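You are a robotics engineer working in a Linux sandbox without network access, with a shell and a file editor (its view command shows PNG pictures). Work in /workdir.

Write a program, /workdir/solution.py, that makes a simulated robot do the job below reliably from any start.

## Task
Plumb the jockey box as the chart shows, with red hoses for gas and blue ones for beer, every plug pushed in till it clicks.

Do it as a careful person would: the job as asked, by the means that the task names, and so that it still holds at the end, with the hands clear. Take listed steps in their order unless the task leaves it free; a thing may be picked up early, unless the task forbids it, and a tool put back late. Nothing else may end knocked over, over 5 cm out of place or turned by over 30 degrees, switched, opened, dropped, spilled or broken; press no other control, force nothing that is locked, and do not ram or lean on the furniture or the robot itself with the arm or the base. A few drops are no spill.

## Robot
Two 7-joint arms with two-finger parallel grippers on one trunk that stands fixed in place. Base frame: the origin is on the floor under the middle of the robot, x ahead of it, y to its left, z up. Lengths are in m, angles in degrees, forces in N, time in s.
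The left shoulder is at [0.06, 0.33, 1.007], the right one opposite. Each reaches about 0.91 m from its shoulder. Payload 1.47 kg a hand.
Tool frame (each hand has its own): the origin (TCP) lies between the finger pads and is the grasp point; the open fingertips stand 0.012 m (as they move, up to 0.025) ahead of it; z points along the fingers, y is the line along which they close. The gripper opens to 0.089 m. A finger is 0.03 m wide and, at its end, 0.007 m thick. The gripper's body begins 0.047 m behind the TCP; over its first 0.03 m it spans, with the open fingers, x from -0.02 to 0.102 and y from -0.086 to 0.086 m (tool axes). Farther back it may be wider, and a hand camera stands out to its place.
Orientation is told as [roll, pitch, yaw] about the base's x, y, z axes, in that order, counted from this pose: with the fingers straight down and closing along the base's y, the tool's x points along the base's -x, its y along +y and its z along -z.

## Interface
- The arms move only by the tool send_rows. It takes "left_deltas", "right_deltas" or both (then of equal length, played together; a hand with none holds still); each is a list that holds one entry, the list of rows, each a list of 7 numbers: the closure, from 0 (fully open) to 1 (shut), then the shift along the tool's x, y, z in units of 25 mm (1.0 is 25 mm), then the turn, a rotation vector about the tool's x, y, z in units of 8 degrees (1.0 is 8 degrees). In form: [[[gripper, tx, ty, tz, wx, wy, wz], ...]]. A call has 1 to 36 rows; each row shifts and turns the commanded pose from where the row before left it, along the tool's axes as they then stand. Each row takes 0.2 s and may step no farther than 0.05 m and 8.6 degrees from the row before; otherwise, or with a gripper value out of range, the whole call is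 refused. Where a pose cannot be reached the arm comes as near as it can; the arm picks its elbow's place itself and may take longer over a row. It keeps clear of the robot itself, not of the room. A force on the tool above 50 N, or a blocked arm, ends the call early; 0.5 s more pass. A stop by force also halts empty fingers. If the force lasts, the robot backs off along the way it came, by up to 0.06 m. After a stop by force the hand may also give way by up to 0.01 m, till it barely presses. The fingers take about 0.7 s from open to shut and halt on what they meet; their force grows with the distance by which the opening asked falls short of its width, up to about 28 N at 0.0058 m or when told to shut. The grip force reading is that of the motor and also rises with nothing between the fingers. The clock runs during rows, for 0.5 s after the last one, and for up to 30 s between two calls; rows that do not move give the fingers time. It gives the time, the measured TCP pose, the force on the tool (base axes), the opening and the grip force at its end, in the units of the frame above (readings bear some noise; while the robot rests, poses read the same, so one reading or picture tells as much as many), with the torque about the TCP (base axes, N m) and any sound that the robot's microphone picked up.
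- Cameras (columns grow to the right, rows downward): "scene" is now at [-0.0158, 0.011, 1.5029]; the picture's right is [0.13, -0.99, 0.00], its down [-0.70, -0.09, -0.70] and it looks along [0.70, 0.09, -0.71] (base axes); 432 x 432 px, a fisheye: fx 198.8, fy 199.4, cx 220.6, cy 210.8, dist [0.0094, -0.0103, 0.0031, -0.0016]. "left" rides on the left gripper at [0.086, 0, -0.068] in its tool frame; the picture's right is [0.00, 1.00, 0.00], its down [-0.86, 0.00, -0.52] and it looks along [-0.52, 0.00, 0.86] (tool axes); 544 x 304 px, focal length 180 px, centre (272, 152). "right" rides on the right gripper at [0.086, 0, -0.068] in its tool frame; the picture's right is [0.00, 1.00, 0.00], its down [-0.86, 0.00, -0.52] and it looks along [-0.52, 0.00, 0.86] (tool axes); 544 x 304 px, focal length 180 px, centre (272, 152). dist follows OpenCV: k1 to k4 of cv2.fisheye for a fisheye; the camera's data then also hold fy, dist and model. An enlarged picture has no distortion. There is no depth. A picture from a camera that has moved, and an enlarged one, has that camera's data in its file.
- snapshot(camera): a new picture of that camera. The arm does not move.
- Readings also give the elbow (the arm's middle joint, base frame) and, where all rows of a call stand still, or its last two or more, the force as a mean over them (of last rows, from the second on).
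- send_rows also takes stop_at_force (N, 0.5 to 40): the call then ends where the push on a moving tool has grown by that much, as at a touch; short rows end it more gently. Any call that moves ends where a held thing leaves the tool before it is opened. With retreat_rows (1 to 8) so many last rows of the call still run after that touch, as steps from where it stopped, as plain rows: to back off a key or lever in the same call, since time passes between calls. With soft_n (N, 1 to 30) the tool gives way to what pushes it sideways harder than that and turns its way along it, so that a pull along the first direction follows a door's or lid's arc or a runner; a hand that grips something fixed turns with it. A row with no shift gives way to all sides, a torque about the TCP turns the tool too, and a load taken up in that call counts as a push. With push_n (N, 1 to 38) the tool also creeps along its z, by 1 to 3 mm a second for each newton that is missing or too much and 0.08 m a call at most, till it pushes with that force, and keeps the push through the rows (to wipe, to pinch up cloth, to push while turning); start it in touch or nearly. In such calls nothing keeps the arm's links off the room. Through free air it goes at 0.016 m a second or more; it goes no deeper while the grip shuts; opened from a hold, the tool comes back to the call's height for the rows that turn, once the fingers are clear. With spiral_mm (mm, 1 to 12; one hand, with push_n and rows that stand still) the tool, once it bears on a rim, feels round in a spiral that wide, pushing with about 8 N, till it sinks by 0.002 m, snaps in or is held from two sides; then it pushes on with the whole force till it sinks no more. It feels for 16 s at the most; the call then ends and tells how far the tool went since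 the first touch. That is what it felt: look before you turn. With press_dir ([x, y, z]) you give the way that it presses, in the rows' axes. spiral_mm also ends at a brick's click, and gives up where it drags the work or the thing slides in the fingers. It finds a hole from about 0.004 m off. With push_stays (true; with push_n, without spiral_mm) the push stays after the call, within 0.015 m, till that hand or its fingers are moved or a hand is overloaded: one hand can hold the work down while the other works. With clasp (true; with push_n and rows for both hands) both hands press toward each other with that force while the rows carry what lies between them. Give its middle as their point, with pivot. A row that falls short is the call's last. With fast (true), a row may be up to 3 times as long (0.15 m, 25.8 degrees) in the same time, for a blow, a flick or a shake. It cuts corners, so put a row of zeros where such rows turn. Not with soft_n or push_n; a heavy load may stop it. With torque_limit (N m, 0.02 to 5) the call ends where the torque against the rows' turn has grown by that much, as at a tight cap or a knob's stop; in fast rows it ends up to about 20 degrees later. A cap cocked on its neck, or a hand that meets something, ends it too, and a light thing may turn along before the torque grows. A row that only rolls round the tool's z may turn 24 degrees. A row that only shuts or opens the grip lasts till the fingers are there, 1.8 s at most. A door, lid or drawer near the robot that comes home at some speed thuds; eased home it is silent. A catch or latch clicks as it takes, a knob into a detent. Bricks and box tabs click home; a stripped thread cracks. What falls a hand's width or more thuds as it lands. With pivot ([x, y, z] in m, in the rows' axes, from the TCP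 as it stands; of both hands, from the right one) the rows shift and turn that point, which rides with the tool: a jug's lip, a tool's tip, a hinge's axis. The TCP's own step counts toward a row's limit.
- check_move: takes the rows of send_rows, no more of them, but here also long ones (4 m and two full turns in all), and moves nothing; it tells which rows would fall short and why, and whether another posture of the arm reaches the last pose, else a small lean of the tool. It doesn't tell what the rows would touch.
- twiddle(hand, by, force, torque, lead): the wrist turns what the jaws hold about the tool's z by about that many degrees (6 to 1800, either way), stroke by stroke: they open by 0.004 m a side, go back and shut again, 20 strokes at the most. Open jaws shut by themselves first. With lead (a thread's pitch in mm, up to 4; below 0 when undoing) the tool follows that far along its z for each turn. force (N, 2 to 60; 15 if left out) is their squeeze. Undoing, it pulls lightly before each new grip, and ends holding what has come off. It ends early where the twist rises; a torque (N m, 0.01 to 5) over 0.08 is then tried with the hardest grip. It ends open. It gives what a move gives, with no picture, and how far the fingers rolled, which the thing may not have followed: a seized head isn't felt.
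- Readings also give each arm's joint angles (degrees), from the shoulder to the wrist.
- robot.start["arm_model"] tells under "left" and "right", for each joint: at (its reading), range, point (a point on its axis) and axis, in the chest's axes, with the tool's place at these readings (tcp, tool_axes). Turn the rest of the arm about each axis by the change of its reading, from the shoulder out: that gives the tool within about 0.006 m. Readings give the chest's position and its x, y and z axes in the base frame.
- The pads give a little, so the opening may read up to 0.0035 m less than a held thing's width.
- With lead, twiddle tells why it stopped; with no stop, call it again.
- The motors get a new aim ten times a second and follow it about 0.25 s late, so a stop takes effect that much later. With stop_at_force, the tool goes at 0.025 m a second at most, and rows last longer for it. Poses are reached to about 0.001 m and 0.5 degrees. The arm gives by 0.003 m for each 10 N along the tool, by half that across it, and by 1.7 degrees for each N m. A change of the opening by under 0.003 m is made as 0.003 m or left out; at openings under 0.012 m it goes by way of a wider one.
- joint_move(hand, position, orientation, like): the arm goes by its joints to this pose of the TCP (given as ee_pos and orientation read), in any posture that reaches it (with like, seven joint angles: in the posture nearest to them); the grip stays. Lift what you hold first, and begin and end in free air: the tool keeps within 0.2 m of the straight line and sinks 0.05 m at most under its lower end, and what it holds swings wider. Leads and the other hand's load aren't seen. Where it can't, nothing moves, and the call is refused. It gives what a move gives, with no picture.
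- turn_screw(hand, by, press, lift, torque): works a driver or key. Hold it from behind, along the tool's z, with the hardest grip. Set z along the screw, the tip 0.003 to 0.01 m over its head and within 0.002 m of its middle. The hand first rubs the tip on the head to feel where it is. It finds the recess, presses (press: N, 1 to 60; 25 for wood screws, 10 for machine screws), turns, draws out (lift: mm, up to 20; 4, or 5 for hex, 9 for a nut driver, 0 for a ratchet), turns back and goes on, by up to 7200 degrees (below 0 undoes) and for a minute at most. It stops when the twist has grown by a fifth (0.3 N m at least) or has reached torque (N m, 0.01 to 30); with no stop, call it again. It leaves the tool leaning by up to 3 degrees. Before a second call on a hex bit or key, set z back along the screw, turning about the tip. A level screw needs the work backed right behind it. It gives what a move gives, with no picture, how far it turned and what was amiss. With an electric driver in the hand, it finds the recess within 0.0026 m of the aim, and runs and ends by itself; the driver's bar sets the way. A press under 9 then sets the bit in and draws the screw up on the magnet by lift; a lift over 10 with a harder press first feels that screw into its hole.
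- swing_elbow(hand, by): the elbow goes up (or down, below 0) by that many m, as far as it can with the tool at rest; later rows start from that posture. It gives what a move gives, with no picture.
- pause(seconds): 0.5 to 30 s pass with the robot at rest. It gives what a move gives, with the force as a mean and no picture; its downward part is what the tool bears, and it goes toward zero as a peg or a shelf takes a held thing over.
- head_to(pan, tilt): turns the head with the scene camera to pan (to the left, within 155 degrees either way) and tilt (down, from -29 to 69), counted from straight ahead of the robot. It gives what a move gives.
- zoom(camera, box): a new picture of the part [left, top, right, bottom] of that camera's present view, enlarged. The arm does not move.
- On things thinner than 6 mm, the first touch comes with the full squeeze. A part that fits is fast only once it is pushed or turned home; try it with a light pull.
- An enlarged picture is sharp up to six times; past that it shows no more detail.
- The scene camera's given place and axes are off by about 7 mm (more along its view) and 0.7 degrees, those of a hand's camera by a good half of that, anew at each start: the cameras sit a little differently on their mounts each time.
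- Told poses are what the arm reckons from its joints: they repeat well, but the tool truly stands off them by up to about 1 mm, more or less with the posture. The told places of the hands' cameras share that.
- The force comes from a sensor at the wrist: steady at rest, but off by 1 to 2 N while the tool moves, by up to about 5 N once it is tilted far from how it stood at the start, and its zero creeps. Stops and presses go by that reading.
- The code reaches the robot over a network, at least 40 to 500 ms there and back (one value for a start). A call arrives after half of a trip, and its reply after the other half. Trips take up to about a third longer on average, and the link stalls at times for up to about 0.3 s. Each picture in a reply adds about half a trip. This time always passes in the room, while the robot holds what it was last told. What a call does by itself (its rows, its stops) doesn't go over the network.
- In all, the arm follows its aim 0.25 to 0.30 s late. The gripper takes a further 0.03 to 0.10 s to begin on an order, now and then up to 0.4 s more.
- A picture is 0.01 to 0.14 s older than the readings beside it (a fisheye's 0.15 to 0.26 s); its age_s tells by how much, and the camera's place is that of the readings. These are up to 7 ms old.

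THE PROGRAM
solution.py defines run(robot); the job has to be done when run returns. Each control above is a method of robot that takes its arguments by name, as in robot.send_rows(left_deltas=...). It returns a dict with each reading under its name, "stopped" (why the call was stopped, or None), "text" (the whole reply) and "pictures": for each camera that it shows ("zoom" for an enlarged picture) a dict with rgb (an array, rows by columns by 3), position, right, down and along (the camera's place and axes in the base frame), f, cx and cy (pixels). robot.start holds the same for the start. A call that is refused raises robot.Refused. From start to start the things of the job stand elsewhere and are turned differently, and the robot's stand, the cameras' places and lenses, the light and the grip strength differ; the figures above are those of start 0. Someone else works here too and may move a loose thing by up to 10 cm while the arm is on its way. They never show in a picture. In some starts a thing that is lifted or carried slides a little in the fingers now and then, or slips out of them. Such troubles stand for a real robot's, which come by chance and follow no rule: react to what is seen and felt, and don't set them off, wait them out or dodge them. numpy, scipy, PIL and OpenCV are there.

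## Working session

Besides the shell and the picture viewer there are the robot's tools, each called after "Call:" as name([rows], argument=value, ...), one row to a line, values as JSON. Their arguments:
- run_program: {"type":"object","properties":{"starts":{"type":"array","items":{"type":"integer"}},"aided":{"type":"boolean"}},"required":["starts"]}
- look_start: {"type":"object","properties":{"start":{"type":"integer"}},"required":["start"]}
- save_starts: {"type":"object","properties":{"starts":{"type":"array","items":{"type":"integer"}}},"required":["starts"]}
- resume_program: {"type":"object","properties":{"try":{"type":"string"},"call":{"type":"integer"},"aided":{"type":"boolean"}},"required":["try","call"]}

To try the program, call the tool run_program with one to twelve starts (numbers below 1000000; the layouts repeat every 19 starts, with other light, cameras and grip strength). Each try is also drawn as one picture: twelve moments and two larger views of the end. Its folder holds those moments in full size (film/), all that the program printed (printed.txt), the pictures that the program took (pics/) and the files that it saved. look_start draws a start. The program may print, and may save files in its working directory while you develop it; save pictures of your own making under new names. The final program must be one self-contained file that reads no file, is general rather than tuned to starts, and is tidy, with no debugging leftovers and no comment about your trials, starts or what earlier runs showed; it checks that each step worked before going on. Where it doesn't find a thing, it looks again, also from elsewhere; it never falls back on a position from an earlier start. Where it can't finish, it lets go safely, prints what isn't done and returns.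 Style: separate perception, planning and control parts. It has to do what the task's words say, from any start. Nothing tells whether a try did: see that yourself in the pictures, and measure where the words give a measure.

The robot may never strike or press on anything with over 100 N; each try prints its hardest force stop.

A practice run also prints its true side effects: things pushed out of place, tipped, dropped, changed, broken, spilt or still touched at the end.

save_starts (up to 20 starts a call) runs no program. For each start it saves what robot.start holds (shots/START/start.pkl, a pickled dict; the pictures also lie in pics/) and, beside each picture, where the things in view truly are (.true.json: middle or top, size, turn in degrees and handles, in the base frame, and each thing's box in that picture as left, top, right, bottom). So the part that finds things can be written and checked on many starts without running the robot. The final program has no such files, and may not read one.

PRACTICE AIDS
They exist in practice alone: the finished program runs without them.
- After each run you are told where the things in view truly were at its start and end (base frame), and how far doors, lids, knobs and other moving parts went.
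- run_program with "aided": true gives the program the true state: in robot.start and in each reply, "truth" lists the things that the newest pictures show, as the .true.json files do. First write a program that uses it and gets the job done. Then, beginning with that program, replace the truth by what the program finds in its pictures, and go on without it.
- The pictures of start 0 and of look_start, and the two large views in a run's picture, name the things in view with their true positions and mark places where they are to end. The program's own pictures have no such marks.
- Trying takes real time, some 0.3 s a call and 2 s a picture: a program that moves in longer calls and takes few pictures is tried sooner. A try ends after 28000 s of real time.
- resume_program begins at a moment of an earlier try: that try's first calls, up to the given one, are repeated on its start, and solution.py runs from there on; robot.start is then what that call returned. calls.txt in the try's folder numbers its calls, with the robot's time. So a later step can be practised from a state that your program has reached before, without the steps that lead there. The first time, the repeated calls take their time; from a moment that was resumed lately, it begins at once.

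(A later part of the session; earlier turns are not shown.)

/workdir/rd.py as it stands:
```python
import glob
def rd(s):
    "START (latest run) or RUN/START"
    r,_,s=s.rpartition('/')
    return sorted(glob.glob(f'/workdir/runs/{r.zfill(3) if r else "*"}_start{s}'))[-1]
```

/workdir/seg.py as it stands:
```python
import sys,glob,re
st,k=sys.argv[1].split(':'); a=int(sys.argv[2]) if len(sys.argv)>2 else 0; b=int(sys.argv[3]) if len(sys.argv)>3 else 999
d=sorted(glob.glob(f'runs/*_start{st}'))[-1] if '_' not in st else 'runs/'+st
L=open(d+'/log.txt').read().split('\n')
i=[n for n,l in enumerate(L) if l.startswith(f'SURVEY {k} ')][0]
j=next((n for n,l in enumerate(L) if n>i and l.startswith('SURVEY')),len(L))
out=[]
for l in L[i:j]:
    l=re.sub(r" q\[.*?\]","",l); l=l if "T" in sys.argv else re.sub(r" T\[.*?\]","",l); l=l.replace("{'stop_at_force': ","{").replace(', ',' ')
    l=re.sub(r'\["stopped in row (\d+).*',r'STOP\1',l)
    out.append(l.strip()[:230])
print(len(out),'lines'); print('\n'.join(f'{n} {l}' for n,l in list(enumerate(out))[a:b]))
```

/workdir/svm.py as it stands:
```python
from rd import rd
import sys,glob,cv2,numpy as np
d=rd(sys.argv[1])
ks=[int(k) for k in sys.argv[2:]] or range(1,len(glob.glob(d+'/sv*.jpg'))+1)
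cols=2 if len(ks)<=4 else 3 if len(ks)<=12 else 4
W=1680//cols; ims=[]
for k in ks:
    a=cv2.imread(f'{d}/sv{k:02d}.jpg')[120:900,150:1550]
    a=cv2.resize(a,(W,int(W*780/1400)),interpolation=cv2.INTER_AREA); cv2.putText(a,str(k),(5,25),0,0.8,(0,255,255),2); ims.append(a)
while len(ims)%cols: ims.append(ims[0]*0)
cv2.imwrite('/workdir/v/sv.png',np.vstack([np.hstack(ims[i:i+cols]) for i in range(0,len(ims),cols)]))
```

View /workdir/v/sc.png

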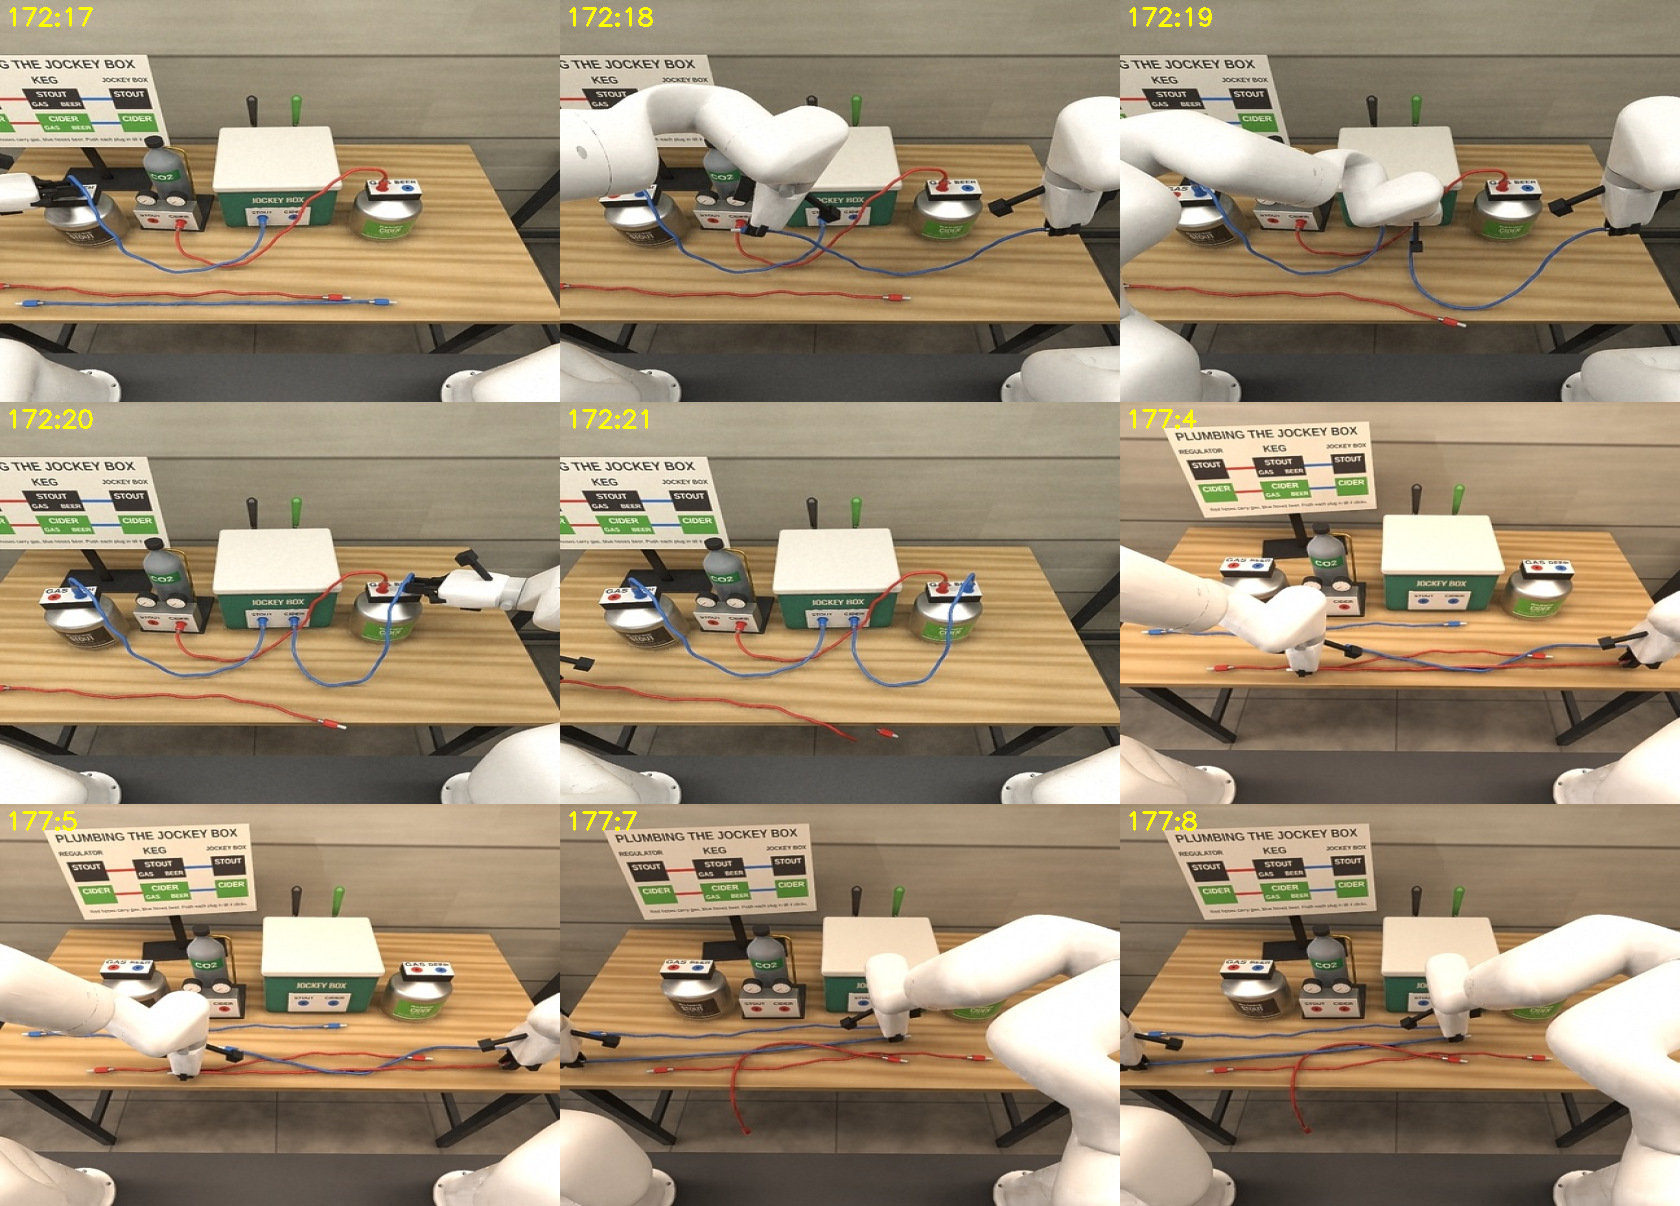

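```bash
cd /workdir && grep "SURVEY" runs/036_start177/log.txt | head -6 | sed 's/,[01]\.[0-9]*)/)/g; s/P(/(/g' | cut -c1-250; grep "SURVEY" runs/036_start182/log.txt | head -9 | sed 's/,[01]\.[0-9]*)/)/g; s/P(/(/g' | cut -c1-250; python svm.py 182 1 2 3 4 5 6 7 8 9 10 11 13 && cp v/sv.png v/b.png;  python svm.py 186 5 6 7 8 9 10 12 15 16 17 18 19 && cp v/sv.png v/c.png; python seg.py 186:10 0 8
```

```text
SURVEY 1 call 67 {} ['r (0.45,-0.32,-95)-(0.40,0.38,97) 0.647 u0', 'r (0.56,-0.30,-82)-(0.47,0.40,98) 0.647 u1', 'b (0.56,0.21,92)-(0.58,-0.50,-87) 0.647 u0', 'b (0.51,0.24,89)-(0.47,-0.47,-93) 0.648 u0']
SURVEY 2 call 118 {} ['r (0.45,-0.32,-95)-(0.40,0.38,97) 0.647 u0', 'r (0.47,0.40,98)-(0.56,-0.30,-83) 0.647 u1', 'b (0.57,-0.15,-84)-(0.53,0.56,93) 0.647 u0', 'b (0.51,0.24,89)-(0.47,-0.47,-93) 0.648 u0']
SURVEY 3 call 178 {} ['r (0.40,0.38,98)-(0.45,-0.32,-97) 0.645 u1', 'r (0.38,0.20,96)-(0.42,-0.51,-87) 0.647 u1', 'b (0.57,-0.15,-85)-(0.53,0.56,93) 0.647 u0', 'b (0.48,0.12,74)-(0.49,-0.56,-92) 0.642 u1']
SURVEY 4 call 233 {} ['r (0.44,-0.14,-109)-none 0.568 u1', 'r (0.40,0.38,100)-(0.45,-0.32,-95) 0.646 u1', 'b (0.57,-0.15,-85)-(0.53,0.56,93) 0.647 u0', 'b (0.52,-0.15,-82)-(0.41,0.55,96) 0.640 u1']
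SURVEY 5 call 292 {} ['r (0.44,-0.14,-110)-none 0.568 u1', 'r (0.40,0.38,100)-(0.45,-0.32,-95) 0.647 u1', 'b (0.52,-0.15,-82)-(0.41,0.55,96) 0.640 u1', 'b (0.39,0.17,96)-(0.42,-0.54,-86) 0.648 u0']
SURVEY 6 call 325 {} ['r (0.40,0.38,101)-(0.45,-0.32,-94) 0.646 u1', 'r (0.45,-0.12,-84)-none 0.426 u2', 'b (0.42,-0.54,-87)-(0.38,0.17,95) 0.647 u0', 'b (0.48,-0.06,-59)-(0.44,0.61,85) 0.637 u1']
SURVEY 1 call 67 {} ['r (0.39,-0.31,-93)-(0.42,0.40,88) 0.648 u0', 'r (0.31,-0.29,-107)-(0.34,0.40,86) 0.646 u1', 'b (0.36,0.21,76)-(0.35,-0.48,-91) 0.647 u2', 'b (0.31,-0.39,-83)-(0.29,0.32,92) 0.648 u1']
SURVEY 2 call 122 {} ['r (0.32,-0.32,-76)-(0.29,0.38,94) 0.643 u1', 'r (0.39,-0.31,-93)-(0.42,0.40,88) 0.648 u0', 'b (0.28,0.32,97)-(0.31,-0.39,-84) 0.650 u1', 'b (0.26,0.20,92)-(0.26,-0.51,-89) 0.649 u1']
SURVEY 3 call 181 {} ['r (0.29,0.23,92)-(0.37,-0.48,-85) 0.645 u1', 'r (0.39,-0.31,-93)-(0.42,0.40,88) 0.648 u0', 'b (0.28,0.32,90)-(0.31,-0.39,-85) 0.649 u1', 'b (0.26,-0.51,-92)-(0.26,0.18,112) 0.645 u1']
SURVEY 4 call 242 {} ['r (0.39,-0.31,-93)-(0.42,0.40,88) 0.648 u0', 'r (0.30,0.19,78)-(0.38,-0.48,-61) 0.645 u1', 'b (0.28,0.32,93)-(0.31,-0.39,-86) 0.649 u1', 'b (0.26,0.15,94)-(0.26,-0.57,-88) 0.645 u1']
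SURVEY 5 call 302 {} ['r (0.39,-0.31,-93)-(0.42,0.40,88) 0.648 u0', 'r (0.30,0.24,91)-(0.37,-0.48,-85) 0.645 u1', 'b (0.28,0.32,91)-(0.31,-0.39,-85) 0.649 u1', 'b (0.26,-0.53,-91)-(0.24,0.15,117) 0.645 u1']
SURVEY 6 call 363 {} ['r (0.39,-0.31,-93)-(0.42,0.40,88) 0.648 u0', 'r (0.30,0.24,87)-(0.36,-0.45,-68) 0.646 u1', 'b (0.28,0.32,92)-(0.31,-0.39,-84) 0.650 u1', 'b (0.25,0.17,97)-(0.26,-0.54,-87) 0.645 u1']
SURVEY 7 call 417 {} ['r (0.30,0.23,92)-(0.37,-0.48,-85) 0.645 u1', 'r (0.39,-0.31,-93)-(0.42,0.40,88) 0.648 u0', 'b (0.28,0.32,91)-(0.31,-0.39,-85) 0.648 u1', 'b (0.25,-0.53,-91)-(0.25,0.16,117) 0.646 u1']
SURVEY 8 call 455 {} ['r (0.39,-0.31,-93)-(0.42,0.40,88) 0.648 u0', 'r (0.36,-0.44,-76)-none 0.615 u1', 'b (0.29,0.50,95)-(0.31,-0.21,-96) 0.643 u0', 'b (0.31,-0.39,-85)-(0.28,0.32,92) 0.650 u2']
SURVEY 9 call 516 {} ['r (0.26,0.20,94)-(0.26,-0.51,-90) 0.648 u0', 'r (0.36,-0.44,-76)-none 0.615 u1', 'b (0.29,0.50,95)-(0.31,-0.21,-96) 0.643 u0', 'b (0.31,-0.39,-86)-(0.28,0.32,92) 0.650 u2']
113 lines
0 SURVEY 10 call 537 {} ['b P(0.49,0.02,-27,0.82)-P(0.29,0.59,77,0.78) 0.642 u0']
1 stock 2.53 2.53 0
2 check 17 left hand would fall short: row 15 16 17 (row 15: the arm is stretched; short by 0.045 m and 7.0 degrees; no clear posture reaches the last pose from here)
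3 check 16 left hand would fall short: row 14 15 16 (row 14: the arm is stretched; short by 0.02 m and 3.0 degrees; no clear posture reaches the last pose from here)
4 check 16 left hand would fall short: row 14 15 16 (row 14: the arm is stretched; short by 0.015 m and 2.0 degrees; no clear posture reaches the last pose from here)
5 check 17 left hand would fall short: row 15 16 17 (row 15: the arm is stretched; short by 0.047 m and 7.0 degrees; no clear posture reaches the last pose from here)
6 check 17 left hand would fall short: row 15 16 17 (row 15: the arm is stretched; short by 0.044 m and 7.0 degrees; no clear posture reaches the last pose from here)
7 check 16 left hand would fall short: row 14 15 16 (row 14: the arm is stretched; short by 0.012 m and 2.0 degrees; no clear posture reaches the last pose from here)
```

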